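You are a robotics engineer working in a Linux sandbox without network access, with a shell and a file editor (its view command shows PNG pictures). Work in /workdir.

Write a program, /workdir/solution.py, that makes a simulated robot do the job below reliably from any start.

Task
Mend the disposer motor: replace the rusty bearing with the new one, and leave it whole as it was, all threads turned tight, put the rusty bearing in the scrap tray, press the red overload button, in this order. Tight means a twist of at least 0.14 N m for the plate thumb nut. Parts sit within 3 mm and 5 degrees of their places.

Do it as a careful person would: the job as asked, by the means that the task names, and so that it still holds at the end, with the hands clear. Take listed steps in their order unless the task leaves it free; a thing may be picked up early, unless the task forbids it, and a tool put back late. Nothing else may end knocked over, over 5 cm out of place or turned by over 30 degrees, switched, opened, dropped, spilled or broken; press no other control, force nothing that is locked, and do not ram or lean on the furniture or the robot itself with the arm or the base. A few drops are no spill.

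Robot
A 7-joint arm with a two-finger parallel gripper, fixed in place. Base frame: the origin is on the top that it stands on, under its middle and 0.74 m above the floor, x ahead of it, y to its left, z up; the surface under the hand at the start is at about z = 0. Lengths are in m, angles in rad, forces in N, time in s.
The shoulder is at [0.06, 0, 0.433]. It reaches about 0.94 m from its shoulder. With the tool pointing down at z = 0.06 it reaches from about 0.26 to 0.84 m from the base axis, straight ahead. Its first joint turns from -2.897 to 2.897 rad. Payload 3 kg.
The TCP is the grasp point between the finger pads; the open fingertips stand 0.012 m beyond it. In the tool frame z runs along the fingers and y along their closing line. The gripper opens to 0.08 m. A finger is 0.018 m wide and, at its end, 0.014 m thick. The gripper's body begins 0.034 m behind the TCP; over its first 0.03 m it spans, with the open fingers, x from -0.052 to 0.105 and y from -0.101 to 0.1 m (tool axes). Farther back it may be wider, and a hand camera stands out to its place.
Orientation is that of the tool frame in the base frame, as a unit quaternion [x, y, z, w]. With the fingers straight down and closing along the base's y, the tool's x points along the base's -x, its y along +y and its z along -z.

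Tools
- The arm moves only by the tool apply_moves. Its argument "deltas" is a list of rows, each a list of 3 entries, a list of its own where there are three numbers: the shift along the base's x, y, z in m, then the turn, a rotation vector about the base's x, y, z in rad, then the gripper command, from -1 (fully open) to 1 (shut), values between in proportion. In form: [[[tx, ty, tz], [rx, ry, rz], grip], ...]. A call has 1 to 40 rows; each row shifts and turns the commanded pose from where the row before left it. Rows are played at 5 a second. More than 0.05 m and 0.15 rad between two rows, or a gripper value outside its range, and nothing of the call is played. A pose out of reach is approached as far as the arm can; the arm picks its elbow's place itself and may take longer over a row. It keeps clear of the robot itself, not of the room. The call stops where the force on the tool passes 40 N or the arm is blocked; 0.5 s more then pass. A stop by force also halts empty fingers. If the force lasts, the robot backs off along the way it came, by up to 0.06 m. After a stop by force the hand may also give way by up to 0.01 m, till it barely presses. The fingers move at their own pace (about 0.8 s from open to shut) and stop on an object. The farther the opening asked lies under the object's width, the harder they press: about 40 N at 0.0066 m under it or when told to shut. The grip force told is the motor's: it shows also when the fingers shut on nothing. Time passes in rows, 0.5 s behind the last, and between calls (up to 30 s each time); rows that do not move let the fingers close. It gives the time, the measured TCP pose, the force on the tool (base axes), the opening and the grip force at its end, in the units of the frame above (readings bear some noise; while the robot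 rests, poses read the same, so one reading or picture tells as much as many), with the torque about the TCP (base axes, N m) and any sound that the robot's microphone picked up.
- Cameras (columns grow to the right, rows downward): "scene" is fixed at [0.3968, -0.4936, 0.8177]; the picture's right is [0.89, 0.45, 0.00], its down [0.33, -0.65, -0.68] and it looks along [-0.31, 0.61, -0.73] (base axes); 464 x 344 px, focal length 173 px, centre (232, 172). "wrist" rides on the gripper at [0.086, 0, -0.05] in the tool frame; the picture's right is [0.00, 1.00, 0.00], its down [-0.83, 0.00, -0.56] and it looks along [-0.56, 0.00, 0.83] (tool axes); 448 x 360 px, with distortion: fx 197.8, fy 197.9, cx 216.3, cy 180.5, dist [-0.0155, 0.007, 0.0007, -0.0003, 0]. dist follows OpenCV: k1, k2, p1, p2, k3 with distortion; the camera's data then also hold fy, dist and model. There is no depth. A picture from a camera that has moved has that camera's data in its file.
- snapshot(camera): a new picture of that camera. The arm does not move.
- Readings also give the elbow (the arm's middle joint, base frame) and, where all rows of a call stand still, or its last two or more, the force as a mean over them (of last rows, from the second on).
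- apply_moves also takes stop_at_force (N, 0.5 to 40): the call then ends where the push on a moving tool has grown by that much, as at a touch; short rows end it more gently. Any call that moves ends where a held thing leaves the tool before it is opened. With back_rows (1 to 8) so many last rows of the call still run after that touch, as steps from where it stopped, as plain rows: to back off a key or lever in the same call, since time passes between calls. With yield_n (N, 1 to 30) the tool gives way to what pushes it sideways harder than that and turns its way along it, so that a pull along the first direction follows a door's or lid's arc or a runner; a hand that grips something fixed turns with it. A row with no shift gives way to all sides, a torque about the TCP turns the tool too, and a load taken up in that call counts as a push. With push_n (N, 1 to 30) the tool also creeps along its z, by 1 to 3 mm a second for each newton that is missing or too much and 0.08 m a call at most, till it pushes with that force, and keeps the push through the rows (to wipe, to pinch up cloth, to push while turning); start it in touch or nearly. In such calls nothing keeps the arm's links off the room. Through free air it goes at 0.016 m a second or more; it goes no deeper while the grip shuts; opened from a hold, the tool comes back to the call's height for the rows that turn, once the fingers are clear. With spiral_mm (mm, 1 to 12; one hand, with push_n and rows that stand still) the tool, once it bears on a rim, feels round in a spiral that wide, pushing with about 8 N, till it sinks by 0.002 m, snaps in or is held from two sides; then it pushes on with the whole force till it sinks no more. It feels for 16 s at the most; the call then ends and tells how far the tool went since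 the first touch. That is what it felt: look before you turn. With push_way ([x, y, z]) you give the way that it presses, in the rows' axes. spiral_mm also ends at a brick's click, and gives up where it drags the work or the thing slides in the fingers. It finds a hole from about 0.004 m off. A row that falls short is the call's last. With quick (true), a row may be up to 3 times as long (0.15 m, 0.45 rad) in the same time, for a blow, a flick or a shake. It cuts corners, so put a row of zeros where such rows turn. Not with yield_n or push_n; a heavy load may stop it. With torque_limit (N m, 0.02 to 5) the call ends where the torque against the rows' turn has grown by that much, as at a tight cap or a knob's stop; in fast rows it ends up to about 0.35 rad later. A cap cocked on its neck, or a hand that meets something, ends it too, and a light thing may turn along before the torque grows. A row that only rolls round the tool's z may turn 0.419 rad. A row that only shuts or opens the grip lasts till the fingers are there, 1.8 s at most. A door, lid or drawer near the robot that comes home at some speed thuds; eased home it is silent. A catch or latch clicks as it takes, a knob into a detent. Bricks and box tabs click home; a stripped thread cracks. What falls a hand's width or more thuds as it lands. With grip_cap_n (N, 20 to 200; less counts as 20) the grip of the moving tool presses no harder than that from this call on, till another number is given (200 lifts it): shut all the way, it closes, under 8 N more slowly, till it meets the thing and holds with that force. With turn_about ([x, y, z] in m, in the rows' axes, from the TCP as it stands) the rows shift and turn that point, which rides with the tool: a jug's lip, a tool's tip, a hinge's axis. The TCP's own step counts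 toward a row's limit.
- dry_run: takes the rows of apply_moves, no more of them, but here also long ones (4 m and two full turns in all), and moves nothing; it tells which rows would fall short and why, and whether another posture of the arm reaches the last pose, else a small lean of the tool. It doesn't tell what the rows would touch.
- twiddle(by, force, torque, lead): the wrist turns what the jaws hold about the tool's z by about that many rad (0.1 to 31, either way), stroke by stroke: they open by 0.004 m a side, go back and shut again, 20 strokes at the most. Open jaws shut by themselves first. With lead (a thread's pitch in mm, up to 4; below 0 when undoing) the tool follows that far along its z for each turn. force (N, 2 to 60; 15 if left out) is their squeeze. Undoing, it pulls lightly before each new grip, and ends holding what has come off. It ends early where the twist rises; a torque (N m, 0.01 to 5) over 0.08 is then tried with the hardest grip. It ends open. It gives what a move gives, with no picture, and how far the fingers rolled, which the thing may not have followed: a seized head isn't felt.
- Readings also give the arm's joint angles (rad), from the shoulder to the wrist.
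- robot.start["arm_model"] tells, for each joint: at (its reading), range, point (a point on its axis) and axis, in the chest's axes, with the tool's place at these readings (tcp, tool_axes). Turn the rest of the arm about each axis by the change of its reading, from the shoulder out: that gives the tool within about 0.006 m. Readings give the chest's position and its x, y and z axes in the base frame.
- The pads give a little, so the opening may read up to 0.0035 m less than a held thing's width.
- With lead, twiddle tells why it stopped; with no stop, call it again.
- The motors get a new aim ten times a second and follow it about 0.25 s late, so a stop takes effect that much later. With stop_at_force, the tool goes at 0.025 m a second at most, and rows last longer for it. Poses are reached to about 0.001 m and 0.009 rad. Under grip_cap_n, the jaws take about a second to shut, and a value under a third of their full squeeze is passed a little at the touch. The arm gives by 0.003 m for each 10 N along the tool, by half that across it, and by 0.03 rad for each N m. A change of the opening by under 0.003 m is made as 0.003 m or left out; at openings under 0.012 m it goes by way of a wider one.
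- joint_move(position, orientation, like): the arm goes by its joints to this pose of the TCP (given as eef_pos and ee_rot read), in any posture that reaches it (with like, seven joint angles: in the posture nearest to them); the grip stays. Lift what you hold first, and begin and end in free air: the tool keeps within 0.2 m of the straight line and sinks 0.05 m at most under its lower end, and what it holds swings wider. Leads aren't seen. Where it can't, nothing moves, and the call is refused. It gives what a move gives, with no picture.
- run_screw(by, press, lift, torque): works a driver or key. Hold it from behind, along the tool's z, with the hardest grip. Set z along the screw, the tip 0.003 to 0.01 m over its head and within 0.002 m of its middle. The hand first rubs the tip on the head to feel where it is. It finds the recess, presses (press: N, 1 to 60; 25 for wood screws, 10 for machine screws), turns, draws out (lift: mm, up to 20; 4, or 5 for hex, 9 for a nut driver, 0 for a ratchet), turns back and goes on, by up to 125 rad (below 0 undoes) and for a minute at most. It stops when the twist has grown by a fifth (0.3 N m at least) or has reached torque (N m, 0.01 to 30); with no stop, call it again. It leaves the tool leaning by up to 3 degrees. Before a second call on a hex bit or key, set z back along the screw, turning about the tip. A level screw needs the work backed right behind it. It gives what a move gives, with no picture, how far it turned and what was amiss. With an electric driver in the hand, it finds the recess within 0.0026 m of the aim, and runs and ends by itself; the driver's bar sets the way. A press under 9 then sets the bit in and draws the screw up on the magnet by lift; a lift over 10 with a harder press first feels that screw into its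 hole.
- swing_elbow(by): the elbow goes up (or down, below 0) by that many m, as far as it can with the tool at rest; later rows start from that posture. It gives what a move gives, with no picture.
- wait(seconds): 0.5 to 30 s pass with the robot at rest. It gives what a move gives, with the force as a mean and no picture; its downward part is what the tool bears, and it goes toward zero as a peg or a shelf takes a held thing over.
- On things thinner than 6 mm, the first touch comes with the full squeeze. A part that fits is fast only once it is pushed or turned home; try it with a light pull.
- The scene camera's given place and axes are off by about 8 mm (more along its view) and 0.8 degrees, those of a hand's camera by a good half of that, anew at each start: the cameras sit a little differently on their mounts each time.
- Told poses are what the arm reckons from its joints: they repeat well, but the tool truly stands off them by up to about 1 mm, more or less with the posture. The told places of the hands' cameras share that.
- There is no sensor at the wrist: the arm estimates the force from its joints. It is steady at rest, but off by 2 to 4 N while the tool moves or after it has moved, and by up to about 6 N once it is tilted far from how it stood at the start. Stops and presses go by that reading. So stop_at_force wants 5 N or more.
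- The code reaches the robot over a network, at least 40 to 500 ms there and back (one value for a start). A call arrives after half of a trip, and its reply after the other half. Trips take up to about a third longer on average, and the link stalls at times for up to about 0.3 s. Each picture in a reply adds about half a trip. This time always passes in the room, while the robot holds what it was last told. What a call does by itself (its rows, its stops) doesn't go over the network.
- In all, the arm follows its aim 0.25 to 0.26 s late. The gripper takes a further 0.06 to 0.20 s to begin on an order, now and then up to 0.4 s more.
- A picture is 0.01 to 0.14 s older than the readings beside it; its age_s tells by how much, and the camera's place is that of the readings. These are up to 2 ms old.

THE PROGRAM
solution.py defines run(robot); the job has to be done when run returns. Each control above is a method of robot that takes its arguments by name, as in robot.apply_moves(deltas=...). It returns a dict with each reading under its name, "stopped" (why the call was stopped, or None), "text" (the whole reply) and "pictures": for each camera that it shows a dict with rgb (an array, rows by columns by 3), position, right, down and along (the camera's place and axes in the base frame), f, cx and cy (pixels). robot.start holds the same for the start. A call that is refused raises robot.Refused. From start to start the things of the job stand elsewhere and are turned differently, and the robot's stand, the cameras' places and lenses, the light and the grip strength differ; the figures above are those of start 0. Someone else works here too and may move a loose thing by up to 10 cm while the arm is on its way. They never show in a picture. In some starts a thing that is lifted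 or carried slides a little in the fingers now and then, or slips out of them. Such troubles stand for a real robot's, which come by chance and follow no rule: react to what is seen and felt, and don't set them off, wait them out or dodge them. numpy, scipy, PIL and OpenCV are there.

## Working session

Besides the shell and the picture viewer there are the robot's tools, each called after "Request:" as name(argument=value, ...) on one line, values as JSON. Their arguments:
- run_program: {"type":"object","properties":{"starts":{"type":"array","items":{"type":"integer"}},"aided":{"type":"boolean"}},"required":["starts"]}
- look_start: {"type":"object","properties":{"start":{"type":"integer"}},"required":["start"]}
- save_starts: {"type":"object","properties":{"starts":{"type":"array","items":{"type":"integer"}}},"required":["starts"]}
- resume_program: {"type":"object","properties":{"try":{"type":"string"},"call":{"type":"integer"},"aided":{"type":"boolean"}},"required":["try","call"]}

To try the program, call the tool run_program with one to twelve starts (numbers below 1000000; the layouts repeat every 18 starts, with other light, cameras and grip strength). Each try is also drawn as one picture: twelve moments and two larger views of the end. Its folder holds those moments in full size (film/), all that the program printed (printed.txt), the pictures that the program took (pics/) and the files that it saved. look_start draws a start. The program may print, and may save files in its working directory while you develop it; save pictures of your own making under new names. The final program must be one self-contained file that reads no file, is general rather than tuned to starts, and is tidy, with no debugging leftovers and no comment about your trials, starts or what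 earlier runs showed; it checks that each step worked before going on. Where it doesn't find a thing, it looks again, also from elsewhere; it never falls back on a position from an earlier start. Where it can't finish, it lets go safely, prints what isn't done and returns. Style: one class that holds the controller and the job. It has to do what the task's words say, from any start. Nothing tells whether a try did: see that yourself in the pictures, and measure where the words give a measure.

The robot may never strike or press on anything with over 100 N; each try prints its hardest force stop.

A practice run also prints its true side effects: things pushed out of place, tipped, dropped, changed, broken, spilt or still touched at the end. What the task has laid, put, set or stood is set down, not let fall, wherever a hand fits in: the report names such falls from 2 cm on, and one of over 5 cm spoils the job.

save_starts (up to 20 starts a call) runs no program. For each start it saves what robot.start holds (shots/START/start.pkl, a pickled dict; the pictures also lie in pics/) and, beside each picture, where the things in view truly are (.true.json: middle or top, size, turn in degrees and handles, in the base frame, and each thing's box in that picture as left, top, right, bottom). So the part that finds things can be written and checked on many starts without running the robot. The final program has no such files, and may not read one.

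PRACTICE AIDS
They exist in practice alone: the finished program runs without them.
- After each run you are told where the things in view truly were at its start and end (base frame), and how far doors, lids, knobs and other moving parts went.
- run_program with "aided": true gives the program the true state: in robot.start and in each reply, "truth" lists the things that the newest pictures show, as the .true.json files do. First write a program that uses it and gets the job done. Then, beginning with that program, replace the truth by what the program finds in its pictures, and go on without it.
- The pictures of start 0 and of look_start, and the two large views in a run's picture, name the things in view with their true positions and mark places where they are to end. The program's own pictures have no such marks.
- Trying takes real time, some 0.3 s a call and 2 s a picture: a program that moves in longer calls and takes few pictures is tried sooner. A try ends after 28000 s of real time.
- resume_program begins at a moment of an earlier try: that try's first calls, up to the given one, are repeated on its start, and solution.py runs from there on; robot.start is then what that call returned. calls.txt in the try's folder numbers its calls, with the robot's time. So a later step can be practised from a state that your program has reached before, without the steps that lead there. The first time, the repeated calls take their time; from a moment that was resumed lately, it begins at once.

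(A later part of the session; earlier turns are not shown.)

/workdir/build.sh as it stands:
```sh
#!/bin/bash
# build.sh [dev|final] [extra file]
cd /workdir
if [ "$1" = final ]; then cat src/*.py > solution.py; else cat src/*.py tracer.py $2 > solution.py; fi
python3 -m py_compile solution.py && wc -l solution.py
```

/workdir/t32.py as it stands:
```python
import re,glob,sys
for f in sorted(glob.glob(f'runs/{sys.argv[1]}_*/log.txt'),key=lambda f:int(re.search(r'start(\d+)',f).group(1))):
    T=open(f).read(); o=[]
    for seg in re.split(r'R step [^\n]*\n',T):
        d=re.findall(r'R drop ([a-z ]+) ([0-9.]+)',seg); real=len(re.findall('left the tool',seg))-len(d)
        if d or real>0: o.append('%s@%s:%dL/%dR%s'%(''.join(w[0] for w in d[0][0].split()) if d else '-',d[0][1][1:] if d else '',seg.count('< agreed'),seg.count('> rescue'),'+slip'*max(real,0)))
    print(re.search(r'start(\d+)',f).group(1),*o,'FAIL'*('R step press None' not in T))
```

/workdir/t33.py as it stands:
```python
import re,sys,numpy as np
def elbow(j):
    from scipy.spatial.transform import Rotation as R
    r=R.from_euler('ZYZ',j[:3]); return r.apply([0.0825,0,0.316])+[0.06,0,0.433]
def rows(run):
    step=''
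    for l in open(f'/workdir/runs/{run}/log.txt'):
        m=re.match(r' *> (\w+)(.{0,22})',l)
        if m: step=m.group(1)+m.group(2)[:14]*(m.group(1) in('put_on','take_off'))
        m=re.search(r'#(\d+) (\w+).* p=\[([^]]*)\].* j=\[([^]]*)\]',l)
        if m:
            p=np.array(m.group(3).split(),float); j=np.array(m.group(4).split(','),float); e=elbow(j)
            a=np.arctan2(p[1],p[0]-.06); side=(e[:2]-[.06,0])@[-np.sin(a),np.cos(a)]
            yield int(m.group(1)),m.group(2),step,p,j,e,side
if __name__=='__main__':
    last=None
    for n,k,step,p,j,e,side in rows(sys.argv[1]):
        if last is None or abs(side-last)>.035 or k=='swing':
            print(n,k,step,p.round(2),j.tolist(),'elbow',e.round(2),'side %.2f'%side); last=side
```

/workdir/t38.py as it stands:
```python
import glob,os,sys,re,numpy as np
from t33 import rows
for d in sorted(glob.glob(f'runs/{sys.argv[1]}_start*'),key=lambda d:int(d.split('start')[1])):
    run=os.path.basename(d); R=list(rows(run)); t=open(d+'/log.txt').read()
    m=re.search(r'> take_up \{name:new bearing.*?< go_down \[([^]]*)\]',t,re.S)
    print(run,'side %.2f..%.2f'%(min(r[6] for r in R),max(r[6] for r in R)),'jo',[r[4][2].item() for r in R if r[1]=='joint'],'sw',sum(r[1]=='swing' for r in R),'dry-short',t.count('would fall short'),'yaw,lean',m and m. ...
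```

```bash
cd /workdir && cat src/45_rescue.py src/50_job.py; cat tracer.py; cat e7.py
```

```text
    # ------------------------------------------------------------------ getting a lost part back

    def look_for(self, item, place, height):
        """The score, centre and axis of the likeliest pose of a part in three views from over the place."""
        angle = self.polar(self.motor)[1]
        if self.head_room(place) < 0.12 and np.linalg.norm(place - self.motor[:2]) > MOTOR_RADIUS:
            height = HIGH
        views = [self.look_down(place + 0.05 * self.heading(angle + k * np.pi / 1.5), height) for k in (1, 0, 2)]
        for colour in TRAY_RIMS:
            self.find_tray(views, colour, place, 0.15)
        votes, pose = self.agreed_sighting(views, item["name"], place, 0.25)
        votes *= MISS_TRUST ** len(self.missed_yaws(dict(item, pose=pose))) * (self.relief(pose, 0.006) == 0)
        flat = (0.3 * votes, np.r_[pose[:2], PARTS[item["name"]]["height"] / 2], np.array([0.0, 0.0, 1.0]))
        if flat[0] >= SURE:
            return flat
        return max(flat, self.locate(views, item, place, 0.17), key=lambda result: result[0])

    def search(self, item):
        """Looks for a part on the motor and all round it, nearest to where it was first; returns centre and axis."""
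        last, middle = item["pose"][:2], self.motor[:2]
        bearing = np.arctan2(*(last - middle)[::-1])
        places = [middle] + [middle + 0.19 * self.heading(bearing + k * np.pi / 3) for k in range(6)]
        places += [last] * int(np.linalg.norm(last - middle) > 0.24)
        self.jaws(0.08)
        found = []
        for place in sorted(places, key=lambda place: np.linalg.norm(place - last)):
            found.append(self.look_for(item, place, TRANSIT if place is middle else 0.25))
            if found[-1][0] >= SURE:
                break
        else:
            likeliest = sorted(found, key=lambda result: -result[0])[:2]
            found += [self.look_for(item, centre[:2], TRANSIT) for _, centre, _ in likeliest]
        score, centre, axis = max(found, key=lambda result: result[0])
        if score < 0.6 * SURE:
            raise RuntimeError(f"the {item['name']} was not found")
        item["pose"] = np.r_[centre[:2], centre[2] - PARTS[item["name"]]["height"] / 2, 0, 0, 0]
        return centre, axis

    def fingertip_heights(self, places, frame, span, gap, over_motor):
        """How low the fingertips get at each place, as they close from the gap to the span."""
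        across = np.linspace(span / 2, gap / 2 + FINGER_THICKNESS, 7)
        swept = np.stack(np.meshgrid(np.linspace(-1, 1, 7) * FINGER_HALF_WIDTH, np.r_[across, -across]), -1)
        points = places[:, None] + swept.reshape(-1, 2) @ frame
        past_wall = over_motor & (np.linalg.norm(points - self.motor[:2], axis=-1) > MOTOR_RADIUS)
        return np.maximum(self.relief(points, 0.0005), past_wall * SEATS["plate"][2]).max(1) + 0.0005

    def rescue_grips(self, item, centre, axis):
        """Ways to get the fingers round a part that lies askew: their merit, fingertip place, yaw and gap."""
        radius, half = PARTS[item["name"]]["width"] / 2, PARTS[item["name"]]["height"] / 2
        palm = np.stack(np.meshgrid(np.linspace(-0.022, 0.022, 12), np.linspace(-0.1, 0.1, 51)), -1).reshape(-1, 2)
        shifts = np.linspace(-1, 1, 19) * (FINGER_HALF_WIDTH + 0.25 * radius)
        outward = np.arctan2(*(centre - self.motor[:3])[1::-1])
        over_motor = centre[2] > 0.1
        for yaw in self.wrist_yaws(centre, outward + np.arange(64) * np.pi / 32):
            frame = np.array([self.heading(yaw), self.heading(yaw + np.pi / 2)])
            facing = abs(frame[1] @ axis[:2])
            span = 2 * (radius * np.sqrt(1 - facing ** 2) + half * facing)
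            highest = centre[2] + (0.6 * radius if facing > 0.9 else half * axis[2] * (facing < 0.4))
            doubt = (0.012 * facing * np.sqrt(1 - facing ** 2) + 0.001 * facing
                     + 0.004 * sum(abs(np.sin(yaw - other)) < 0.4 for other in self.missed_yaws(item)))
            places = centre[:2] + shifts[:, None] * frame[0]
            lowest = np.full(len(places), centre[2] - 0.006)
            if over_motor:
                lowest = np.maximum(lowest, self.relief(places[:, None] + palm @ frame, 0).max(1) - PALM_HEIGHT)
            for spare in (0.004, 0.006, 0.009, SPARE_GAP):
                tips = np.maximum(lowest, self.fingertip_heights(places, frame, span, span + spare, over_motor))
                merits = (np.minimum(highest - tips, 0.006) + 2 * np.minimum(highest - tips, 0)
                          + 0.2 * spare - 35 * shifts ** 2 - doubt)
                best = merits.argmax()
                tip = max(lowest[best], tips[best] - 0.005 * over_motor)
                yield merits[best], np.r_[places[best], tip], yaw, span + spare

    def plate_ways(self, centre, axis):
        """Ways to the boss of the plate as it leans on something, the roomiest first."""
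        plate = PARTS["plate"]
        tilt, azimuth = np.arccos(axis[2]), np.arctan2(axis[1], axis[0])
        grip = centre + (plate["grasp"] - plate["height"] / 2 + 0.001) * axis
        stances = [np.r_[grip, self.easy_yaw(centre, [azimuth + turn]), lean]
                   for turn, lean in ((0, tilt), (np.pi, -tilt))]
        return [(stance + np.r_[0.055 * axis, 0, 0], stance, plate["width"] + SPARE_GAP)
                for stance in sorted(stances, key=lambda stance: -self.clearance(stance, 0))
                if self.clearance(stance, 0) > -0.003]

    def rescue_ways(self, item, centre, axis):
        """The best few unlike ways to a part that lies askew: where to start, where to grip, and the gap."""
        if item["name"] == "plate" and axis[2] < np.cos(0.3):
            return self.plate_ways(centre, axis)
        over_motor = centre[2] > 0.1
        grips = list(self.rescue_grips(item, centre, axis))
        leans = (0.0,) if over_motor else LEANS + STEEP_LEANS
        lift = (0, 0, PARTS[item["name"]]["grasp"] - FINGERTIP)
        ways = []
        for (merit, tip, yaw, gap), lean in sorted(((grip, lean) for grip in grips for lean in leans),
                                                   key=lambda pair: 0.003 * abs(pair[1]) - pair[0][0]):
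            if merit < -0.03 or len(ways) > 11:
                break
            if all(abs(yaw - way[1][3]) > 0.25 or lean != way[1][4] for way in ways):
                stance = self.grasping(item["name"], tip - lift, yaw, lean)
                start = stance - np.r_[self.attitude(yaw, lean).apply([0, 0, 0.045]), 0, 0]
                start[2] = max(start[2], (TRANSIT - 0.01) * over_motor)
                wrist = self.wrist(start)
                if lean and self.polar(wrist)[0] > NEAREST and self.head_room(wrist) < min(self.head_room(tip), 0.04):
                    continue
                if over_motor or self.clearance(stance, 0) > 0.003 and self.clearance(start) > MARGIN:
                    ways.append((start, stance, gap))
        return ways

    def rescue(self, item, centre, axis):
        """Takes up a part that lies askew or in a tight place."""
        ways = self.rescue_ways(item, centre, axis)
        self.jaws(PARTS[item["name"]]["width"] + SPARE_GAP)
        reached = self.go_down([way[0] for way in ways], 0, stop_at_force=15)
        start, stance, gap = next(way for way in ways if way[0] is reached)
        self.jaws(gap)
        self.settle()
        self.glide(stance, step=0.003, stop_at_force=8)
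        self.jaws(0)
        width = self.state["finger_gap"]
        if width < 0.007 or not self.glide(start, step=0.004, stop_at_force=15):
            self.jaws(min(gap, width + 0.02))
            self.go(start)
            raise RuntimeError(f"the {item['name']} could not be lifted")
        self.lying = [other for other in self.lying if other is not item]
        self.held, self.askew = item["name"], self.tool.inv().apply(axis)
        self.rise()

    def lay_flat(self):
        """Lets a rescued part down onto the bench, leaning so that it comes to lie on its face."""
        name = self.held
        lean = max(np.linspace(-0.4, 0.7, 12),
                   key=lambda lean: abs(self.attitude(0, lean).apply(self.askew)[2]) - 0.01 * abs(lean))
        height = 0.03 + PARTS[name]["circles"][0][3] * np.hypot(*self.attitude(0, lean).apply(self.askew)[:2])
        self.glide(np.r_[self.aim[:4], lean])
        self.go_down((stance for spot in self.free_spots(name) for stance in self.roomiest(
            name, [np.r_[spot, height, yaw, lean] for yaw in self.wrist_yaws(spot)])), 0.01)
        self.touch(0.0)
        self.jaws(self.state["finger_gap"] + SPARE_GAP)
        self.note_lying(name, np.r_[self.tcp, 0, 0, 0], lost=True)
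        self.rise()

    def lies_free(self, item):
        """Whether a part lies on the bench, clear of the motor and the other parts, and was not missed there."""
        place, radius = item["pose"][:3], PARTS[item["name"]]["circles"][0][3]
        crowded = any(np.linalg.norm((other - place)[:2]) < radius + PARTS[name]["circles"][0][3] + 0.004
                      for name, other in self.known_parts())
        return (place[2] < 0.009 and np.linalg.norm((self.motor[:3] - place)[:2]) > 0.15 + 0.4 * radius
                and not crowded and not self.missed_yaws(item))

    def recover(self):
        """Brings the hand up, and sees to it that a lost part lies flat on the bench at a known place."""
        if self.gap == 0 and not self.held:
            self.jaws(self.state["finger_gap"] + SPARE_GAP)
        self.rise()
        for _ in range(5):
            self.straighten()
            if self.held and self.askew is not None:
                self.lay_flat()
            item = next((item for item in self.lying[::-1] if item["lost"]), None)
            if not item:
                return
            if self.held:
                self.lay_aside()
            centre, axis = self.search(item)
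            if axis[2] > np.cos(0.35) and self.lies_free(item):
                item["pose"][2], item["lost"] = 0.0, False
                continue
            if 0.1 < centre[2] < SEATS["bearing"][2] and axis[2] > np.cos(0.6):
                self.take_off("bearing")
            self.try_for(item, self.rescue, centre, axis)
        raise RuntimeError("a part does not come to lie flat")

    # ------------------------------------------------------------------ the job

    def seat_yaw(self, seat):
        """The hand's yaw at a seat: square to the plate's boss, or with the fingers clear of the posts."""
        if seat == "plate":
            turns = np.array([self.aim[3] - self.held_pose()[3]] if self.held else [0, np.pi])
        elif "stud" in seat:
            turns = np.array([np.pi * (seat == "near stud"), np.pi / 2, -np.pi / 2])
        else:
            turns = np.arctan2(BUTTON[1], BUTTON[0]) + np.array([0, np.pi])
        return self.easy_yaw(self.seat(seat), self.motor[3] + turns)

    def go_over(self, seat):
        """Goes over a seat and measures the motor's place from there; returns the view."""
        for _ in range(3):
            self.travel([*self.seat(seat)[:2], TRANSIT, self.seat_yaw(seat), 0])
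            view = self.look()
            if self.held == "plate" or self.check_motor(view):
                return view
        raise RuntimeError("the motor's place could not be measured")

    def seated(self, seat, name):
        """Whether the part is seen on its seat, level and at the right height."""
        view = self.go_over(seat)
        pose = np.r_[self.seat(seat), self.motor[3], 0, 0]
        fitted, _, share = self.fit([view], PARTS[name], pose, [0.0005, 0.0005, 0.002, 0.03 * (seat == "plate"), 0, 0])
        return share > (0.25 if name == "collar" else 0.42) and np.linalg.norm(fitted[:3] - pose[:3]) < 0.002

    def doubt(self, seat):
        """After a failed grip at a seat: takes the part for lost unless it is seen there."""
        name = self.fitted[seat]
        self.jaws(PARTS[name]["width"] + SPARE_GAP)
        self.rise()
        if not self.seated(seat, name):
            del self.fitted[seat]
            self.note_lying(name, np.r_[self.seat(seat), 0, 0, 0], lost=True)
        raise RuntimeError(f"the {name} was not gripped on its seat")

    def stroke(self, seat, direction, height):
        """Winds the open hand back, grips the nut at this height and turns it; returns the turn."""
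        start, end = STROKE[::direction]
        self.jaws(NUT["width"] + 0.008)
        self.roll(start)
        self.go(self.at_height(height))
        self.jaws(0)
        if not self.gripping(self.fitted[seat]):
            self.doubt(seat)
        if direction > 0:
            self.go(self.at_height(height - THREAD_PITCH))
        return self.roll(end)

    def unscrew(self, seat):
        """Turns the nut between the fingers until a light pull lifts it; ends holding it."""
        bottom, risen = self.aim[2], 0.0
        while risen < 2 * THREAD_RUN:
            risen += self.stroke(seat, -1, bottom + min(risen, THREAD_RUN)) / (2 * np.pi) * THREAD_PITCH
            if risen > THREAD_RUN + THREAD_PITCH and not self.touch(self.aim[2] + 0.008, 8, 0.001):
                return
        raise RuntimeError("a thumb nut did not come off")

    def tighten(self, seat):
        """Runs the nut between the fingers down, until it is twice found to bear the tightening twist."""
        bottom = self.seat(seat)[2] + NUT["grasp"]
        left, proofs = THREAD_RUN, 0
        while left > -THREAD_RUN:
            left -= self.stroke(seat, 1, bottom + max(left, THREAD_PITCH)) / (2 * np.pi) * THREAD_PITCH
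            if left < 0:
                self.jaws(NUT["width"] + 0.008)
                self.roll(np.mean(STROKE) - 0.7)
                self.state = self.robot.twiddle(by=1.4, force=25, torque=TIGHT_TORQUE)
                proofs += "torque asked" in (self.state["stopped"] or "")
                place, self.gap = self.aim[:3], self.state["finger_gap"]
                self.follow_arm()
                self.go(np.r_[place, self.aim[3], 0])
                if proofs == 2:
                    return
        raise RuntimeError("a thumb nut did not get tight")

    def take_off(self, seat):
        """Takes the part off a seat and lays it aside."""
        if seat in self.fitted:
            name = self.fitted[seat]
            self.jaws(PARTS[name]["width"] + SPARE_GAP)
            self.go_over(seat)
            pose = np.r_[self.seat(seat), self.motor[3], 0, 0]
            stance = self.grasping(name, pose, self.seat_yaw(seat))
            self.go(np.r_[stance[:2], POST_TOP + FINGERTIP + 0.01, stance[3:]])
            self.settle()
            if self.touch(stance[2], 8) and self.tcp[2] > stance[2] + 0.003:
                self.doubt(seat)
            self.settle()
            if "stud" in seat:
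                self.unscrew(seat)
                pose[:3] = self.tcp - (0, 0, PARTS[name]["grasp"])
            self.jaws(0)
            if not self.gripping(name):
                self.doubt(seat)
            self.note_hold(name, pose)
            del self.fitted[seat]
            if not self.glide(self.at_height(POST_TOP + FINGERTIP + 0.012), step=0.005, stop_at_force=20):
                self.fitted[seat] = name
                self.jaws(PARTS[name]["width"] + SPARE_GAP)
                raise RuntimeError(f"the {name} sticks")
            self.go(self.at_height(TRANSIT))
        if self.held:
            self.lay_aside()

    def thread_on(self, seat):
        """Lowers the held part over its post; where it catches, tries a little aside and then feels round."""
        run, force = (THREAD_RUN, 6) if "stud" in seat else (0.0, 10)
        bottom, over = self.seat(seat)[2], self.aim
        for k, spiral in enumerate((0, 0, 0, 0, 0, 2, 4, 4), 1):
            self.touch(self.aim[2] - self.held_pose()[2] + bottom - 0.005, force)
            if self.held_pose()[2] > POST_TOP - 0.003 and not spiral:
                aside = 0.0005 * np.sqrt(k) * self.heading(2.4 * k)
                self.go(self.at_height(over[2]), over + np.r_[aside, 0, 0, 0])
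            elif self.held_pose()[2] > bottom + run + 0.003:
                self.play(self.still(3), push_n=force, spiral_mm=max(spiral, 2))
                self.follow_arm()
            if self.held_pose()[2] < bottom + run + 0.003:
                return
        raise RuntimeError(f"the {self.held} did not go down onto its seat")

    def put_on(self, seat, name):
        """Fetches a part and seats it; a nut is also turned tight."""
        if seat in self.fitted:
            self.take_off(seat)
        if self.held:
            self.lay_aside()
        if seat == "collar" and "bearing" not in self.fitted:
            self.put_on("bearing", "new bearing")
        if name == "plate":
            self.go_over(seat)
        self.pick(name)
        if abs(self.carrying(self.tcp, 0)[4]) > 0.1:
            self.lay_aside()
            self.pick(name)
        self.check_hold(self.go_over(seat))
        self.go(self.carrying(np.r_[self.seat(seat)[:2], POST_TOP + 0.008], self.seat_yaw(seat)))
        view = self.look()
        if name != "plate" and not self.check_motor(view):
            raise RuntimeError("the motor has moved")
        self.check_hold(view)
        self.go(self.carrying(np.r_[self.seat(seat)[:2], POST_TOP + 0.005], self.seat_yaw(seat)))
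        self.settle(0.0002)
        self.thread_on(seat)
        self.fitted[seat] = name
        if "stud" in seat:
            self.tighten(seat)
        self.jaws(PARTS[name]["width"] + SPARE_GAP)
        self.go(self.at_height(TRANSIT))
        if not self.seated(seat, name):
            raise RuntimeError(f"the {name} is not seen on its seat")

    def go_over_tray(self):
        """Goes over the scrap tray, looking round for it if it is gone; returns its middle."""
        outward = self.heading(self.polar(self.motor)[1])
        last = self.trays["red"]["middle"] if "red" in self.trays else self.motor[:2] + 0.24 * outward
        sideways = 0.12 * outward[::-1] * (1, -1)
        for place, height in ((last, TRANSIT), (last, 0.33), (last + sideways, 0.33), (last - sideways, 0.33)):
            radius, angle = self.polar(place)
            self.travel([*SHOULDER + min(radius, 0.7) * self.heading(angle), height, angle, 0])
            if self.find_tray([self.look()], "red", place, 0.3):
                return self.trays["red"]["middle"]
        raise RuntimeError("the scrap tray was not found")

    def scrap(self):
        """Sets the rusty bearing down in the scrap tray."""
        if not self.held:
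            self.pick("rusty bearing")
        middle = self.go_over_tray()
        outward = self.heading(self.polar(middle)[1])
        self.set_down([np.r_[middle + shift * outward, TRAY_FLOOR] for shift in (0, -0.02, 0.02)])
        if np.linalg.norm(self.lying[-1]["pose"][:2] - self.go_over_tray()) > 0.04:
            raise RuntimeError("the rusty bearing is not in the scrap tray")

    def press_button(self):
        """Presses the overload button home with the end of one finger, until it clicks."""
        self.go_over("plate")
        self.jaws(0)
        button = self.placed(self.motor, BUTTON)
        place = button[:2] + FINGER_THICKNESS / 2 * self.heading(self.aim[3] + np.pi / 2)
        self.go(np.r_[place, button[2] + FINGERTIP + 0.004, self.aim[3:]])
        self.settle()
        self.touch(button[2] + FINGERTIP - BUTTON_TRAVEL - 0.002, 15, 0.001)
        clicked = "click" in self.state["text"]
        self.go(self.at_height(TRANSIT))
        if not clicked:
            raise RuntimeError("the button did not click")

    def steps(self):
        yield "find the motor and the trays", self.survey
        for seat in ("near stud", "far stud", "plate", "collar", "bearing"):
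            yield f"take off the {self.fitted[seat]}", lambda seat=seat: self.take_off(seat)
        for seat, name in (("bearing", "new bearing"), ("collar", "collar"), ("plate", "plate"),
                           ("near stud", "near nut"), ("far stud", "far nut")):
            yield f"fit the {name}", lambda seat=seat, name=name: self.put_on(seat, name)
        yield "put the rusty bearing in the scrap tray", self.scrap
        yield "press the overload button", self.press_button

    def attempt(self, step):
        """Does a step, starting it over after a mishap; returns the last trouble if it never works."""
        trouble = None
        for _ in range(8):
            try:
                self.recover()
                step()
                return None
            except (RuntimeError, self.robot.Refused) as error:
                trouble = error
        return trouble

    def withdraw(self):
        """Lays down whatever is still held and takes the hand away."""
        if self.held:
            self.lay_aside()
        self.jaws(0.08)
        self.go(self.at_height(0.33))

    def mend(self):
        steps = list(self.steps())
        for done, (_, step) in enumerate(steps):
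            trouble = self.attempt(step)
            if trouble:
                print(f"Stopped because {trouble}. Not done:", "; ".join(label for label, _ in steps[done:]))
                break
        else:
            print("The motor is mended, the rusty bearing is scrapped and the button is pressed.")
        self.lying = [item for item in self.lying if not item["lost"]]
        self.attempt(self.withdraw)


def run(robot):
    MotorMender(robot).mend()


# ---- development tracer
import pickle as _pk, traceback as _tb
_LOG = open("log.txt", "w"); _LOOKS = []; _DEPTH = [0]; _N = [0]; _TRUTH = [None]
def _fmt(v):
        if "lab" in v: return "view%d" % v.get("n", -1)
        if "circles" in v: return "shape"
        return "{" + ",".join(f"{k}:{_fmt(x)}" for k, x in v.items()) + "}"
    if isinstance(v, np.ndarray): return "[" + " ".join("%.4f" % x for x in v.ravel()[:9]) + "]"
    if isinstance(v, (list, tuple)): return "(" + ",".join(_fmt(x) for x in v[:6]) + ")"
    if isinstance(v, (float, np.floating)): return "%.4g" % v
    return str(v)[:160]
def _say(*a): print(" " * _DEPTH[0] + " ".join(map(str, a)), file=_LOG, flush=True)
class _Robot:
    def __init__(s, r, m): s._r = r; s._m = m; s.start = r.start; s.Refused = r.Refused
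    def __getattr__(s, name):
        def call(**k):
            r = getattr(s._r, name)(**k); _N[0] += 1
            if name == "snapshot":
                M = s._m[0]
                _LOOKS.append(dict(n=_N[0], state={a: b for a, b in M.state.items() if a not in ("pictures", "truth")}, mount=M.mount.copy(), motor=None if M.motor is None else M.motor.copy(), held=M.held, hold=M.hold, fitted=dict(M.fitted), lying=[dict(i, misses=list(i["misses"])) for i in M.lying], truth=r.get("truth")))
                tr = [(t["name"][-14:], t.get("centre"), t.get("yaw")) + ((t["tilt"],) if t.get("tilt") else ()) for t in r.get("truth") or [] if not any(w in t["name"] for w in ("leaflet", "shirt"))]
                _say(f"#{_N[0]} snap", *tr)
            elif name == "dry_run":
                _say(f"#{_N[0]} dry", r["text"][:110].replace("\n", " "))
            else:
                opt = {a: b for a, b in k.items() if a != "deltas"}
                txt = [l for l in r["text"].split("\n") if l.strip() and not l.startswith(("chest", "elbow", "joint", "clock", "eef_pos", "ee_rot", "force:", "torque:", "finger_gap", "gripper_force", "mean force", "stops so"))]
                _say(f"#{_N[0]} {name[:5]} t={r['clock']:.0f} n={len(k.get('deltas', []))} {opt or ''} p={_fmt(np.array(r['eef_pos']))} f={np.round(r['force'], 1).tolist()} tz={r['torque'][2]:.2f} gap={r['finger_gap']} j={np.round(r['joint angles'], 1).tolist()}".replace(", ", ","), *txt)
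            return r
        return call
def _wrap(name, both):
    f = getattr(MotorMender, name)
    def g(self, *a, **k):
        if both: _say(">", name, *[_fmt(x) for x in a if not hasattr(x, "__next__")])
        _DEPTH[0] += both
        try: r = f(self, *a, **k)
        except Exception as e:
            _say("!!", name, repr(e)); raise
        finally: _DEPTH[0] -= both
        if name == "look": r["n"] = _N[0]
        elif name == "fit":
            if _DEPTH[0] < 50: _say("fit", _fmt(a[0]), "d=", np.round((r[0] - a[2]) * 1000, 1).tolist(), "%.2f" % r[2])
        elif name == "check_hold": _say("< check_hold", r, np.round(self.hold[0] * 1000, 1), np.round(self.hold[1][:2, 2], 3))
        elif r is not None: _say("<", name, _fmt(r))
        return r
    setattr(MotorMender, name, g)
_sight = MotorMender.sightings
def _quiet(self, *a, **k):
    _DEPTH[0] += 50
    try: r = _sight(self, *a, **k)
    finally: _DEPTH[0] -= 50
    _say("sightings", _fmt(a[0]), _fmt(r)); return r
MotorMender.sightings = _quiet
for _n in "survey calibrate take_off put_on close_on set_down search thread_on scrap press_button seated unscrew take_up rescue lay_flat doubt tighten".split():
    if hasattr(MotorMender, _n): _wrap(_n, 1)
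for _n in "look fit check_hold go_down locate agreed_sighting".split(): _wrap(_n, 0)
def run(robot):
    box = []
    M = MotorMender(_Robot(robot, box)); box.append(M)
    try: (globals().get("experiment") or MotorMender.mend)(M)
    except Exception as e:
        _say(_tb.format_exc()); print("EXC", repr(e)[:150])
    _say("mount", _fmt(M.mount))
    _pk.dump(_LOOKS, open("looks.pkl", "wb"))
def experiment(M):
    """The parts taken off and put on without threading; practice drops at random points of the carries."""
    rng=np.random.default_rng(int(M.robot.start['pictures']['wrist']['rgb'].sum())+SEED)
    play=M.play; armed=[None]; limit=[10**6]
    class Enough(Exception): pass
    def dropping(rows,**o):
        if len(_LOOKS)>limit[0]: raise Enough()
        if M.held and armed[0] is not None and not o and M.askew is None:
            P=M.tcp+np.cumsum([r[0] for r in rows],0); r=np.linalg.norm(P[:,:2]-M.motor[:2],axis=1)
            ok=np.where((P[:,2]>.2)&(np.linalg.norm(P[:,:2]-M.tcp[:2],axis=1)>.004)&(r>armed[0][0])&(r<armed[0][1]))[0]
            if len(ok):
                k=rng.choice(ok); name=M.held; armed[0]=None
                play(rows[:k+1]); M.follow_arm()
                M.robot.apply_moves(deltas=[[[0,0,0],[0,0,0],-1]]*4)
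                _say('R drop',name,round(r[k],3))
                return play(M.still(6))
        return play(rows,**o)
    M.play=dropping
    M.attempt(M.survey)
    def do(label,f):
        armed[0]=ZONES[label][rng.integers(len(ZONES[label]))] if label in ZONES else None
        limit[0]=len(_LOOKS)+80
        t=M.attempt(f); _say('R step',label,t)
        if t: print(label,t)
        return t
    for s in ('near stud','far stud','plate','collar','bearing'):
        if do('off '+s,lambda:M.take_off(s)): return
    for s,n in (('bearing','new bearing'),('collar','collar'),('plate','plate'),('near stud','near nut'),('far stud','far nut')):
        if do('on '+s,lambda:M.put_on(s,n)): return
    if do('scrap',M.scrap) or do('press',M.press_button): return
    M.attempt(M.withdraw)
    print('all well')
SEED=4
IN,RIM,FAR=(.015,.06),(.075,.12),(.13,.25)
ZONES={'off near stud':[RIM,FAR],'off collar':[IN,RIM],'off bearing':[IN,IN,FAR],'on bearing':[IN,FAR,FAR,RIM],'on collar':[IN,FAR],'on plate':[(.02,.2)],'on far stud':[RIM,FAR]}
```

```bash
cd /workdir && rm -rf src_v33 && cp -r src src_v33 && ./build.sh dev
```

```text
1731 solution.py
```

Request:
run_program(starts=[54,55,56,57,58,59,60,61,62,63,64,65], aided=true)

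```text
start 54: the program ran to its end; ended at 1058 s after 631 calls; force stops 0; side effects: none; picture: runs/033_start54/film.png
truly, at the start (base frame, m): jammed disposer motor middle [0.482, 0.182, 0.083], turned -43.0 degrees; new bearing middle [0.244, 0.137, 0.01], turned -11.0 degrees; motor end plate middle [0.482, 0.182, 0.16], turned -43.0 degrees; plate thumb nut middle [0.432, 0.228, 0.16], turned -43.0 degrees; plate thumb nut middle [0.533, 0.135, 0.16], turned -43.0 degrees; jam scrap top [0.708, 0.22, 0.004], turned 19.0 degrees; red overload button middle [0.469, 0.123, 0.153], slid to -0.0 (shut 0.0, open 0.004)
truly, at the end (base frame, m): jammed disposer motor middle [0.483, 0.182, 0.083], turned -43.0 degrees; motor end plate middle [0.483, 0.183, 0.16], turned -43.0 degrees; plate thumb nut middle [0.432, 0.229, 0.16], turned -165.0 degrees; plate thumb nut middle [0.534, 0.135, 0.16], turned 18.0 degrees; rusty bearing middle [0.708, 0.221, 0.01], turned -44.0 degrees; jam scrap top [0.708, 0.22, 0.004], turned 19.0 degrees; red overload button middle [0.47, 0.123, 0.153], slid to -0.0 (shut 0.0, open 0.004); spare bearing tray middle [0.244, 0.137, 0.006], turned -11.0 degrees; scrap tray middle [0.708, 0.22, 0.011], turned 19.0 degrees
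truly, parts that move: red overload button slides from 0 (shut) to 4 (open) mm: -0 at the start, -0 to 4 on the way, -0 at the end
The motor is mended, the rusty bearing is scrapped and the button is pressed.

start 55: the program ran to its end; ended at 1476 s after 833 calls; force stops 0; side effects: none; picture: runs/033_start55/film.png
truly, at the start (base frame, m): jammed disposer motor middle [0.46, 0.064, 0.083], turned -6.0 degrees; new bearing middle [0.256, 0.088, 0.01], turned 1.0 degrees; motor end plate middle [0.46, 0.064, 0.16], turned -6.0 degrees; plate thumb nut middle [0.528, 0.057, 0.16], turned -6.0 degrees; jam scrap top [0.665, 0.113, 0.004], turned -21.0 degrees; red overload button middle [0.484, 0.009, 0.153], slid to -0.0 (shut 0.0, open 0.004); scrap tray middle [0.665, 0.113, 0.011], turned -21.0 degrees
truly, at the end (base frame, m): jammed disposer motor middle [0.458, 0.061, 0.083], turned -5.0 degrees; motor end plate middle [0.458, 0.06, 0.16], turned -5.0 degrees; plate thumb nut middle [0.389, 0.066, 0.16], turned -10.0 degrees; plate thumb nut middle [0.527, 0.055, 0.16], turned -105.0 degrees; rusty bearing middle [0.664, 0.112, 0.01], turned -57.0 degrees; jam scrap top [0.665, 0.113, 0.004], turned -21.0 degrees; red overload button middle [0.484, 0.006, 0.153], slid to -0.0 (shut 0.0, open 0.004); scrap tray middle [0.665, 0.113, 0.011], turned -21.0 degrees; spare bearing tray middle [0.256, 0.088, 0.006], turned 1.0 degrees
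truly, parts that move: red overload button slides from 0 (shut) to 4 (open) mm: -0 at the start, -0 to 4 on the way, -0 at the end
The motor is mended, the rusty bearing is scrapped and the button is pressed.

start 56: the program ran to its end; ended at 1120 s after 625 calls; force stops 0; side effects: none; picture: runs/033_start56/film.png
truly, at the start (base frame, m): jammed disposer motor middle [0.272, 0.494, 0.083], turned 55.0 degrees; new bearing middle [0.057, 0.248, 0.01], turned 36.0 degrees; motor end plate middle [0.272, 0.494, 0.16], turned 55.0 degrees; plate thumb nut middle [0.232, 0.438, 0.16], turned 55.0 degrees; plate thumb nut middle [0.312, 0.55, 0.16], turned 55.0 degrees; jam scrap top [0.371, 0.698, 0.004], turned 66.0 degrees
truly, at the end (base frame, m): jammed disposer motor middle [0.273, 0.494, 0.083], turned 54.0 degrees; motor end plate middle [0.273, 0.495, 0.16], turned 54.0 degrees; plate thumb nut middle [0.232, 0.438, 0.16], turned -59.0 degrees; plate thumb nut middle [0.313, 0.55, 0.16], turned -25.0 degrees; rusty bearing middle [0.37, 0.697, 0.01], turned -6.0 degrees; jam scrap top [0.371, 0.698, 0.004], turned 66.0 degrees; red overload button middle [0.332, 0.488, 0.153], slid to -0.0 (shut 0.0, open 0.004); scrap tray middle [0.371, 0.698, 0.011], turned 66.0 degrees
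truly, parts that move: red overload button slides from 0 (shut) to 4 (open) mm: -0 at the start, -0 to 4 on the way, -0 at the end
The motor is mended, the rusty bearing is scrapped and the button is pressed.

start 57: the program ran to its end; ended at 1217 s after 618 calls; force stops 0; side effects: none; picture: runs/033_start57/film.png
truly, at the start (base frame, m): jammed disposer motor middle [0.48, 0.222, 0.083], turned -4.0 degrees; new bearing middle [0.219, 0.144, 0.01], turned 2.0 degrees; motor end plate middle [0.48, 0.222, 0.16], turned -4.0 degrees; plate thumb nut middle [0.411, 0.226, 0.16], turned -4.0 degrees; plate thumb nut middle [0.549, 0.217, 0.16], turned -4.0 degrees; jam scrap top [0.713, 0.228, 0.004], turned -20.0 degrees
truly, at the end (base frame, m): jammed disposer motor middle [0.48, 0.221, 0.083], turned -4.0 degrees; motor end plate middle [0.481, 0.221, 0.16], turned -4.0 degrees; plate thumb nut middle [0.411, 0.225, 0.16], turned -81.0 degrees; plate thumb nut middle [0.549, 0.216, 0.16], turned 82.0 degrees; rusty bearing middle [0.713, 0.228, 0.01], turned -52.0 degrees; jam scrap top [0.713, 0.228, 0.004], turned -20.0 degrees; red overload button middle [0.507, 0.167, 0.153], slid to -0.0 (shut 0.0, open 0.004); scrap tray middle [0.713, 0.228, 0.011], turned -20.0 degrees; disposer motor leaflet middle [0.735, 0.458, 0.133], turned -6.0 degrees; spare bearing tray middle [0.219, 0.144, 0.006], turned 2.0 degrees; blue work t-shirt middle [0.352, 0.477, 0.04], its own corners (two of the hem, then the upper outer ends) [[0.342, 0.36, 0.002], [0.333, 0.488, 0.002], [0.456, 0.376, 0.002], [0.281, 0.404, 0.001]], the middle of its top edge [0.376, 0.611, 0.005], 13% lying open
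truly, parts that move: red overload button slides from 0 (shut) to 4 (open) mm: -0 at the start, -0 to 4 on the way, -0 at the end
The motor is mended, the rusty bearing is scrapped and the button is pressed.

start 58: the program ran to its end; ended at 502 s after 308 calls; force stops 0; side effects: none; picture: runs/033_start58/film.png
truly, at the start (base frame, m): jammed disposer motor middle [0.183, 0.42, 0.083], turned 59.0 degrees; new bearing middle [-0.057, 0.262, 0.01], turned 17.0 degrees; motor end plate middle [0.183, 0.42, 0.16], turned 59.0 degrees; plate thumb nut middle [0.148, 0.361, 0.16], turned 59.0 degrees; plate thumb nut middle [0.219, 0.479, 0.16], turned 59.0 degrees; jam scrap top [0.348, 0.56, 0.004], turned 64.0 degrees; red overload button middle [0.243, 0.419, 0.153], slid to -0.0 (shut 0.0, open 0.004)
truly, at the end (base frame, m): jammed disposer motor middle [0.183, 0.42, 0.083], turned 59.0 degrees; new bearing middle [-0.057, 0.262, 0.01], turned 17.0 degrees; bronze collar middle [0.495, 0.454, 0.006], turned -23.0 degrees; motor end plate middle [0.391, 0.381, 0.01], turned 109.0 degrees; plate thumb nut middle [0.336, 0.268, 0.006], turned -16.0 degrees; plate thumb nut middle [0.441, 0.501, 0.006], turned 140.0 degrees; rusty bearing middle [0.279, 0.252, 0.006], turned -23.0 degrees; jam scrap top [0.348, 0.56, 0.004], turned 64.0 degrees; red overload button middle [0.243, 0.419, 0.153], slid to -0.0 (shut 0.0, open 0.004); scrap tray middle [0.348, 0.56, 0.011], turned 64.0 degrees; disposer motor leaflet middle [0.101, 0.788, 0.133], turned 54.0 degrees; spare bearing tray middle [-0.057, 0.262, 0.006], turned 17.0 degrees; blue work t-shirt middle [-0.159, 0.515, 0.04], its own corners (two of the hem, then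 the upper outer ends) [[-0.084, 0.425, 0.002], [-0.18, 0.51, 0.002], [-0.015, 0.518, 0.002], [-0.158, 0.414, 0.001]], the middle of its top edge [-0.237, 0.626, 0.005], 13% lying open
truly, parts that move: red overload button slides from 0 (shut) to 4 (open) mm: -0 at the start, -0 to -0 on the way, -0 at the end
Stopped because the arm was stopped on its way: out of reach. Not done: fit the new bearing; fit the collar; fit the plate; fit the near nut; fit the far nut; put the rusty bearing in the scrap tray; press the overload button

start 59: the program ran to its end; ended at 1142 s after 649 calls; force stops 0; side effects: none; picture: runs/033_start59/film.png
truly, at the start (base frame, m): jammed disposer motor middle [0.251, 0.47, 0.083], turned 54.0 degrees; new bearing middle [0.061, 0.25, 0.01], turned 56.0 degrees; motor end plate middle [0.251, 0.47, 0.16], turned 54.0 degrees; plate thumb nut middle [0.211, 0.414, 0.16], turned 54.0 degrees; plate thumb nut middle [0.292, 0.526, 0.16], turned 54.0 degrees; jam scrap top [0.419, 0.623, 0.004], turned 36.0 degrees
truly, at the end (base frame, m): jammed disposer motor middle [0.252, 0.47, 0.083], turned 54.0 degrees; motor end plate middle [0.252, 0.47, 0.16], turned 54.0 degrees; plate thumb nut middle [0.211, 0.414, 0.16], turned -33.0 degrees; plate thumb nut middle [0.293, 0.526, 0.16], turned -68.0 degrees; rusty bearing middle [0.419, 0.623, 0.01], turned 0.0 degrees; jam scrap top [0.419, 0.623, 0.004], turned 36.0 degrees; red overload button middle [0.311, 0.463, 0.153], slid to -0.0 (shut 0.0, open 0.004); scrap tray middle [0.419, 0.623, 0.011], turned 36.0 degrees
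truly, parts that move: red overload button slides from 0 (shut) to 4 (open) mm: -0 at the start, -0 to 4 on the way, -0 at the end
The motor is mended, the rusty bearing is scrapped and the button is pressed.

start 60: the program ran to its end; ended at 1093 s after 631 calls; force stops 0; side effects: none; picture: runs/033_start60/film.png
truly, at the start (base frame, m): jammed disposer motor middle [0.174, 0.466, 0.083], turned -14.0 degrees; new bearing middle [0.044, 0.246, 0.01], turned 24.0 degrees; motor end plate middle [0.174, 0.466, 0.16], turned -14.0 degrees; plate thumb nut middle [0.107, 0.482, 0.16], turned -14.0 degrees; plate thumb nut middle [0.242, 0.45, 0.16], turned -14.0 degrees; jam scrap top [0.364, 0.692, 0.004], turned 55.0 degrees; red overload button middle [0.191, 0.408, 0.153], slid to -0.0 (shut 0.0, open 0.004); blue work t-shirt middle [-0.089, 0.586, 0.04], its own corners (two of the hem, then the upper outer ends) [[-0.013, 0.496, 0.002], [-0.11, 0.58, 0.002], [0.056, 0.588, 0.002], [-0.087, 0.484, 0.001]], the middle of its top edge [-0.166, 0.697, 0.005], 13% lying open
truly, at the end (base frame, m): jammed disposer motor middle [0.175, 0.466, 0.083], turned -14.0 degrees; motor end plate middle [0.174, 0.467, 0.16], turned -14.0 degrees; plate thumb nut middle [0.108, 0.482, 0.16], turned -109.0 degrees; plate thumb nut middle [0.242, 0.45, 0.16], turned -130.0 degrees; rusty bearing middle [0.363, 0.693, 0.01], turned -13.0 degrees; jam scrap top [0.364, 0.692, 0.004], turned 55.0 degrees; red overload button middle [0.191, 0.408, 0.153], slid to -0.0 (shut 0.0, open 0.004); spare bearing tray middle [0.044, 0.246, 0.006], turned 24.0 degrees; blue work t-shirt middle [-0.089, 0.586, 0.04], its own corners (two of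 the hem, then the upper outer ends) [[-0.013, 0.496, 0.002], [-0.11, 0.58, 0.002], [0.056, 0.588, 0.002], [-0.087, 0.484, 0.001]], the middle of its top edge [-0.166, 0.697, 0.005], 13% lying open
truly, parts that move: red overload button slides from 0 (shut) to 4 (open) mm: -0 at the start, -0 to 4 on the way, -0 at the end
The motor is mended, the rusty bearing is scrapped and the button is pressed.

start 61: the program ran to its end; ended at 1034 s after 603 calls; force stops 0; side effects: none; picture: runs/033_start61/film.png
truly, at the start (base frame, m): jammed disposer motor middle [0.505, 0.115, 0.083], turned -5.0 degrees; new bearing middle [0.284, 0.132, 0.01], turned -34.0 degrees; motor end plate middle [0.505, 0.115, 0.16], turned -5.0 degrees; plate thumb nut middle [0.436, 0.12, 0.16], turned -5.0 degrees; plate thumb nut middle [0.574, 0.109, 0.16], turned -5.0 degrees; jam scrap top [0.779, 0.049, 0.004], turned 31.0 degrees; red overload button middle [0.531, 0.06, 0.153], slid to -0.0 (shut 0.0, open 0.004); grinding chamber leaflet middle [0.615, 0.478, 0.813], turned 0.0 degrees
truly, at the end (base frame, m): jammed disposer motor middle [0.506, 0.113, 0.083], turned -5.0 degrees; motor end plate middle [0.506, 0.114, 0.16], turned -6.0 degrees; plate thumb nut middle [0.437, 0.119, 0.16], turned -53.0 degrees; plate thumb nut middle [0.575, 0.107, 0.16], turned -111.0 degrees; rusty bearing middle [0.779, 0.049, 0.01], turned -68.0 degrees; jam scrap top [0.779, 0.049, 0.004], turned 31.0 degrees; red overload button middle [0.531, 0.058, 0.153], slid to -0.0 (shut 0.0, open 0.004); scrap tray middle [0.779, 0.049, 0.011], turned 31.0 degrees; spare bearing tray middle [0.284, 0.132, 0.006], turned -34.0 degrees; disposer motor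 leaflet middle [0.757, 0.336, 0.133], turned 0.0 degrees; blue work t-shirt middle [0.402, 0.377, 0.04], its own corners (two of the hem, then the upper outer ends) [[0.392, 0.26, 0.002], [0.383, 0.388, 0.002], [0.506, 0.276, 0.002], [0.331, 0.304, 0.001]], the middle of its top edge [0.426, 0.51, 0.005], 13% lying open
truly, parts that move: red overload button slides from 0 (shut) to 4 (open) mm: -0 at the start, -0 to 4 on the way, -0 at the end
The motor is mended, the rusty bearing is scrapped and the button is pressed.

start 62: the program ran to its end; ended at 1097 s after 606 calls; force stops 0; side effects: none; picture: runs/033_start62/film.png
truly, at the start (base frame, m): jammed disposer motor middle [0.523, 0.099, 0.083], turned -55.0 degrees; new bearing middle [0.239, 0.109, 0.01], turned -17.0 degrees; motor end plate middle [0.523, 0.099, 0.16], turned -55.0 degrees; plate thumb nut middle [0.483, 0.155, 0.16], turned -55.0 degrees; plate thumb nut middle [0.563, 0.043, 0.16], turned -55.0 degrees; jam scrap top [0.753, 0.209, 0.004], turned 5.0 degrees; red overload button middle [0.498, 0.044, 0.153], slid to -0.0 (shut 0.0, open 0.004)
truly, at the end (base frame, m): jammed disposer motor middle [0.522, 0.098, 0.083], turned -55.0 degrees; motor end plate middle [0.522, 0.098, 0.16], turned -56.0 degrees; plate thumb nut middle [0.483, 0.155, 0.16], turned 114.0 degrees; plate thumb nut middle [0.562, 0.042, 0.16], turned 143.0 degrees; rusty bearing middle [0.754, 0.209, 0.01], turned -51.0 degrees; jam scrap top [0.753, 0.209, 0.004], turned 5.0 degrees; red overload button middle [0.497, 0.044, 0.153], slid to -0.0 (shut 0.0, open 0.004); spare bearing tray middle [0.239, 0.109, 0.006], turned -17.0 degrees
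truly, parts that move: red overload button slides from 0 (shut) to 4 (open) mm: -0 at the start, -0 to 4 on the way, -0 at the end
The motor is mended, the rusty bearing is scrapped and the button is pressed.

start 63: the program ran to its end; ended at 1062 s after 624 calls; force stops 0; side effects: none; picture: runs/033_start63/film.png
truly, at the start (base frame, m): jammed disposer motor middle [0.411, -0.142, 0.083], turned -64.0 degrees; new bearing middle [0.3, 0.056, 0.01], turned -16.0 degrees; motor end plate middle [0.411, -0.142, 0.16], turned -64.0 degrees; plate thumb nut middle [0.381, -0.08, 0.16], turned -64.0 degrees; plate thumb nut middle [0.442, -0.203, 0.16], turned -64.0 degrees; jam scrap top [0.627, -0.295, 0.004], turned -14.0 degrees; red overload button middle [0.378, -0.191, 0.153], slid to -0.0 (shut 0.0, open 0.004)
truly, at the end (base frame, m): jammed disposer motor middle [0.411, -0.142, 0.083], turned -64.0 degrees; motor end plate middle [0.412, -0.142, 0.16], turned -64.0 degrees; plate thumb nut middle [0.381, -0.08, 0.16], turned 31.0 degrees; plate thumb nut middle [0.442, -0.204, 0.16], turned -146.0 degrees; rusty bearing middle [0.626, -0.295, 0.01], turned -98.0 degrees; jam scrap top [0.627, -0.295, 0.004], turned -14.0 degrees; red overload button middle [0.378, -0.192, 0.153], slid to -0.0 (shut 0.0, open 0.004); spare bearing tray middle [0.3, 0.056, 0.006], turned -16.0 degrees; scrap tray middle [0.627, -0.295, 0.011], turned -14.0 degrees
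truly, parts that move: red overload button slides from 0 (shut) to 4 (open) mm: -0 at the start, -0 to 4 on the way, -0 at the end
The motor is mended, the rusty bearing is scrapped and the button is pressed.

start 64: the program ran to its end; ended at 1102 s after 649 calls; force stops 0; side effects: none; picture: runs/033_start64/film.png
truly, at the start (base frame, m): jammed disposer motor middle [0.399, 0.15, 0.083], turned -6.0 degrees; new bearing middle [0.204, 0.156, 0.01], turned -4.0 degrees; motor end plate middle [0.399, 0.15, 0.16], turned -6.0 degrees; plate thumb nut middle [0.467, 0.143, 0.16], turned -6.0 degrees; jam scrap top [0.629, 0.212, 0.004], turned -47.0 degrees; red overload button middle [0.423, 0.095, 0.153], slid to -0.0 (shut 0.0, open 0.004)
truly, at the end (base frame, m): jammed disposer motor middle [0.398, 0.15, 0.083], turned -6.0 degrees; motor end plate middle [0.398, 0.15, 0.16], turned -6.0 degrees; plate thumb nut middle [0.329, 0.157, 0.16], turned 158.0 degrees; plate thumb nut middle [0.467, 0.142, 0.16], turned -98.0 degrees; rusty bearing middle [0.629, 0.212, 0.01], turned -52.0 degrees; jam scrap top [0.629, 0.212, 0.004], turned -47.0 degrees; red overload button middle [0.422, 0.095, 0.153], slid to -0.0 (shut 0.0, open 0.004); spare bearing tray middle [0.204, 0.156, 0.006], turned -4.0 degrees; scrap tray middle [0.629, 0.212, 0.011], turned -47.0 degrees; blue work t-shirt middle [0.352, 0.427, 0.04], its own corners (two of the hem, then the upper outer ends) [[0.342, 0.31, 0.002], [0.333, 0.438, 0.002], [0.456, 0.326, 0.002], [0.281, 0.354, 0.001]], the middle of its top edge [0.376, 0.56, 0.005], 13% lying open
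truly, parts that move: red overload button slides from 0 (shut) to 4 (open) mm: -0 at the start, -0 to 4 on the way, -0 at the end
The motor is mended, the rusty bearing is scrapped and the button is pressed.

start 65: the program ran to its end; ended at 1102 s after 625 calls; force stops 0; side effects: none; picture: runs/033_start65/film.png
truly, at the start (base frame, m): jammed disposer motor middle [0.276, 0.47, 0.083], turned 65.0 degrees; new bearing middle [-0.009, 0.279, 0.01], turned 51.0 degrees; motor end plate middle [0.276, 0.47, 0.16], turned 65.0 degrees; plate thumb nut middle [0.246, 0.408, 0.16], turned 65.0 degrees; plate thumb nut middle [0.306, 0.532, 0.16], turned 65.0 degrees; jam scrap top [0.432, 0.621, 0.004], turned 45.0 degrees; red overload button middle [0.336, 0.475, 0.153], slid to -0.0 (shut 0.0, open 0.004)
truly, at the end (base frame, m): jammed disposer motor middle [0.277, 0.47, 0.083], turned 64.0 degrees; motor end plate middle [0.277, 0.471, 0.16], turned 64.0 degrees; plate thumb nut middle [0.247, 0.408, 0.16], turned -39.0 degrees; plate thumb nut middle [0.307, 0.532, 0.16], turned -26.0 degrees; rusty bearing middle [0.431, 0.62, 0.01], turned -11.0 degrees; jam scrap top [0.432, 0.621, 0.004], turned 45.0 degrees; red overload button middle [0.337, 0.475, 0.153], slid to -0.0 (shut 0.0, open 0.004); scrap tray middle [0.432, 0.621, 0.011], turned 45.0 degrees
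truly, parts that move: red overload button slides from 0 (shut) to 4 (open) mm: -0 at the start, -0 to 4 on the way, -0 at the end
The motor is mended, the rusty bearing is scrapped and the button is pressed.
```

```bash
cd /workdir && python3 t38.py 033; python3 t32.py 033; grep -n "put_on" runs/033_start58/log.txt | head; 
```

```text
033_start54 side -0.13..0.05 jo [] sw 0 dry-short 0 yaw,lean ['0.7000', '0.2500'] !! ["the new bearing does not lie flat')", "the new bearing does not lie flat')"] 
033_start55 side -0.16..0.12 jo [0.0] sw 1 dry-short 0 yaw,lean ['0.5000', '0.2500'] !! ["the near nut slipped out of the fingers')", "the near nut slipped out of the fingers')", "the near nut was not gripped on its seat')"] 
033_start56 side -0.16..0.16 jo [0.1] sw 1 dry-short 0 yaw,lean ['4.7000', '-0.4000'] !! [] 
033_start57 side -0.13..0.06 jo [] sw 0 dry-short 0 yaw,lean ['3.6000', '-0.2500'] !! [] 
033_start58 side -0.16..0.14 jo [0.1] sw 16 dry-short 9 yaw,lean ['4.7000', '-0.1200'] !! ["the arm was stopped on its way: out of reach'", "the arm was stopped on its way: out of reach'"] 
033_start59 side -0.18..0.04 jo [] sw 0 dry-short 0 yaw,lean ['1.9000', '0.5500'] !! ["the near nut slipped out of the fingers')", "the near nut slipped out of the fingers')", "the near nut is not seen where it lay')"] 
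033_start60 side -0.23..0.09 jo [] sw 0 dry-short 10 yaw,lean ['1.7000', '0.7000'] !! ["the far nut slipped out of the fingers')", "the far nut slipped out of the fingers')"] 
033_start61 side -0.09..0.08 jo [0.1] sw 1 dry-short 0 yaw,lean ['2.4000', '-0.1200'] !! [] 
033_start62 side -0.15..0.07 jo [0.0] sw 1 dry-short 0 yaw,lean ['0.7000', '0.4000'] !! [] 
033_start63 side -0.08..0.09 jo [] sw 0 dry-short 0 yaw,lean ['2.9000', '-0.1200'] !! ["the collar is not seen where it lay')", "the collar is not seen where it lay')"] 
033_start64 side -0.22..0.09 jo [0.1] sw 1 dry-short 18 yaw,lean ['3.6000', '-0.2500'] !! [] 
033_start65 side -0.16..0.13 jo [0.1, 0.1] sw 2 dry-short 5 yaw,lean ['4.7000', '-0.1200'] !! [] 
54 FAIL
55 -@:22L/3R+slip+slip FAIL
56 FAIL
57 FAIL
58 FAIL
59 -@:3L/0R+slip FAIL
60 -@:2L/0R+slip FAIL
61 FAIL
62 FAIL
63 FAIL
64 FAIL
65 FAIL
304:> put_on bearing new bearing
324: !! put_on RuntimeError('the arm was stopped on its way: out of reach')
```

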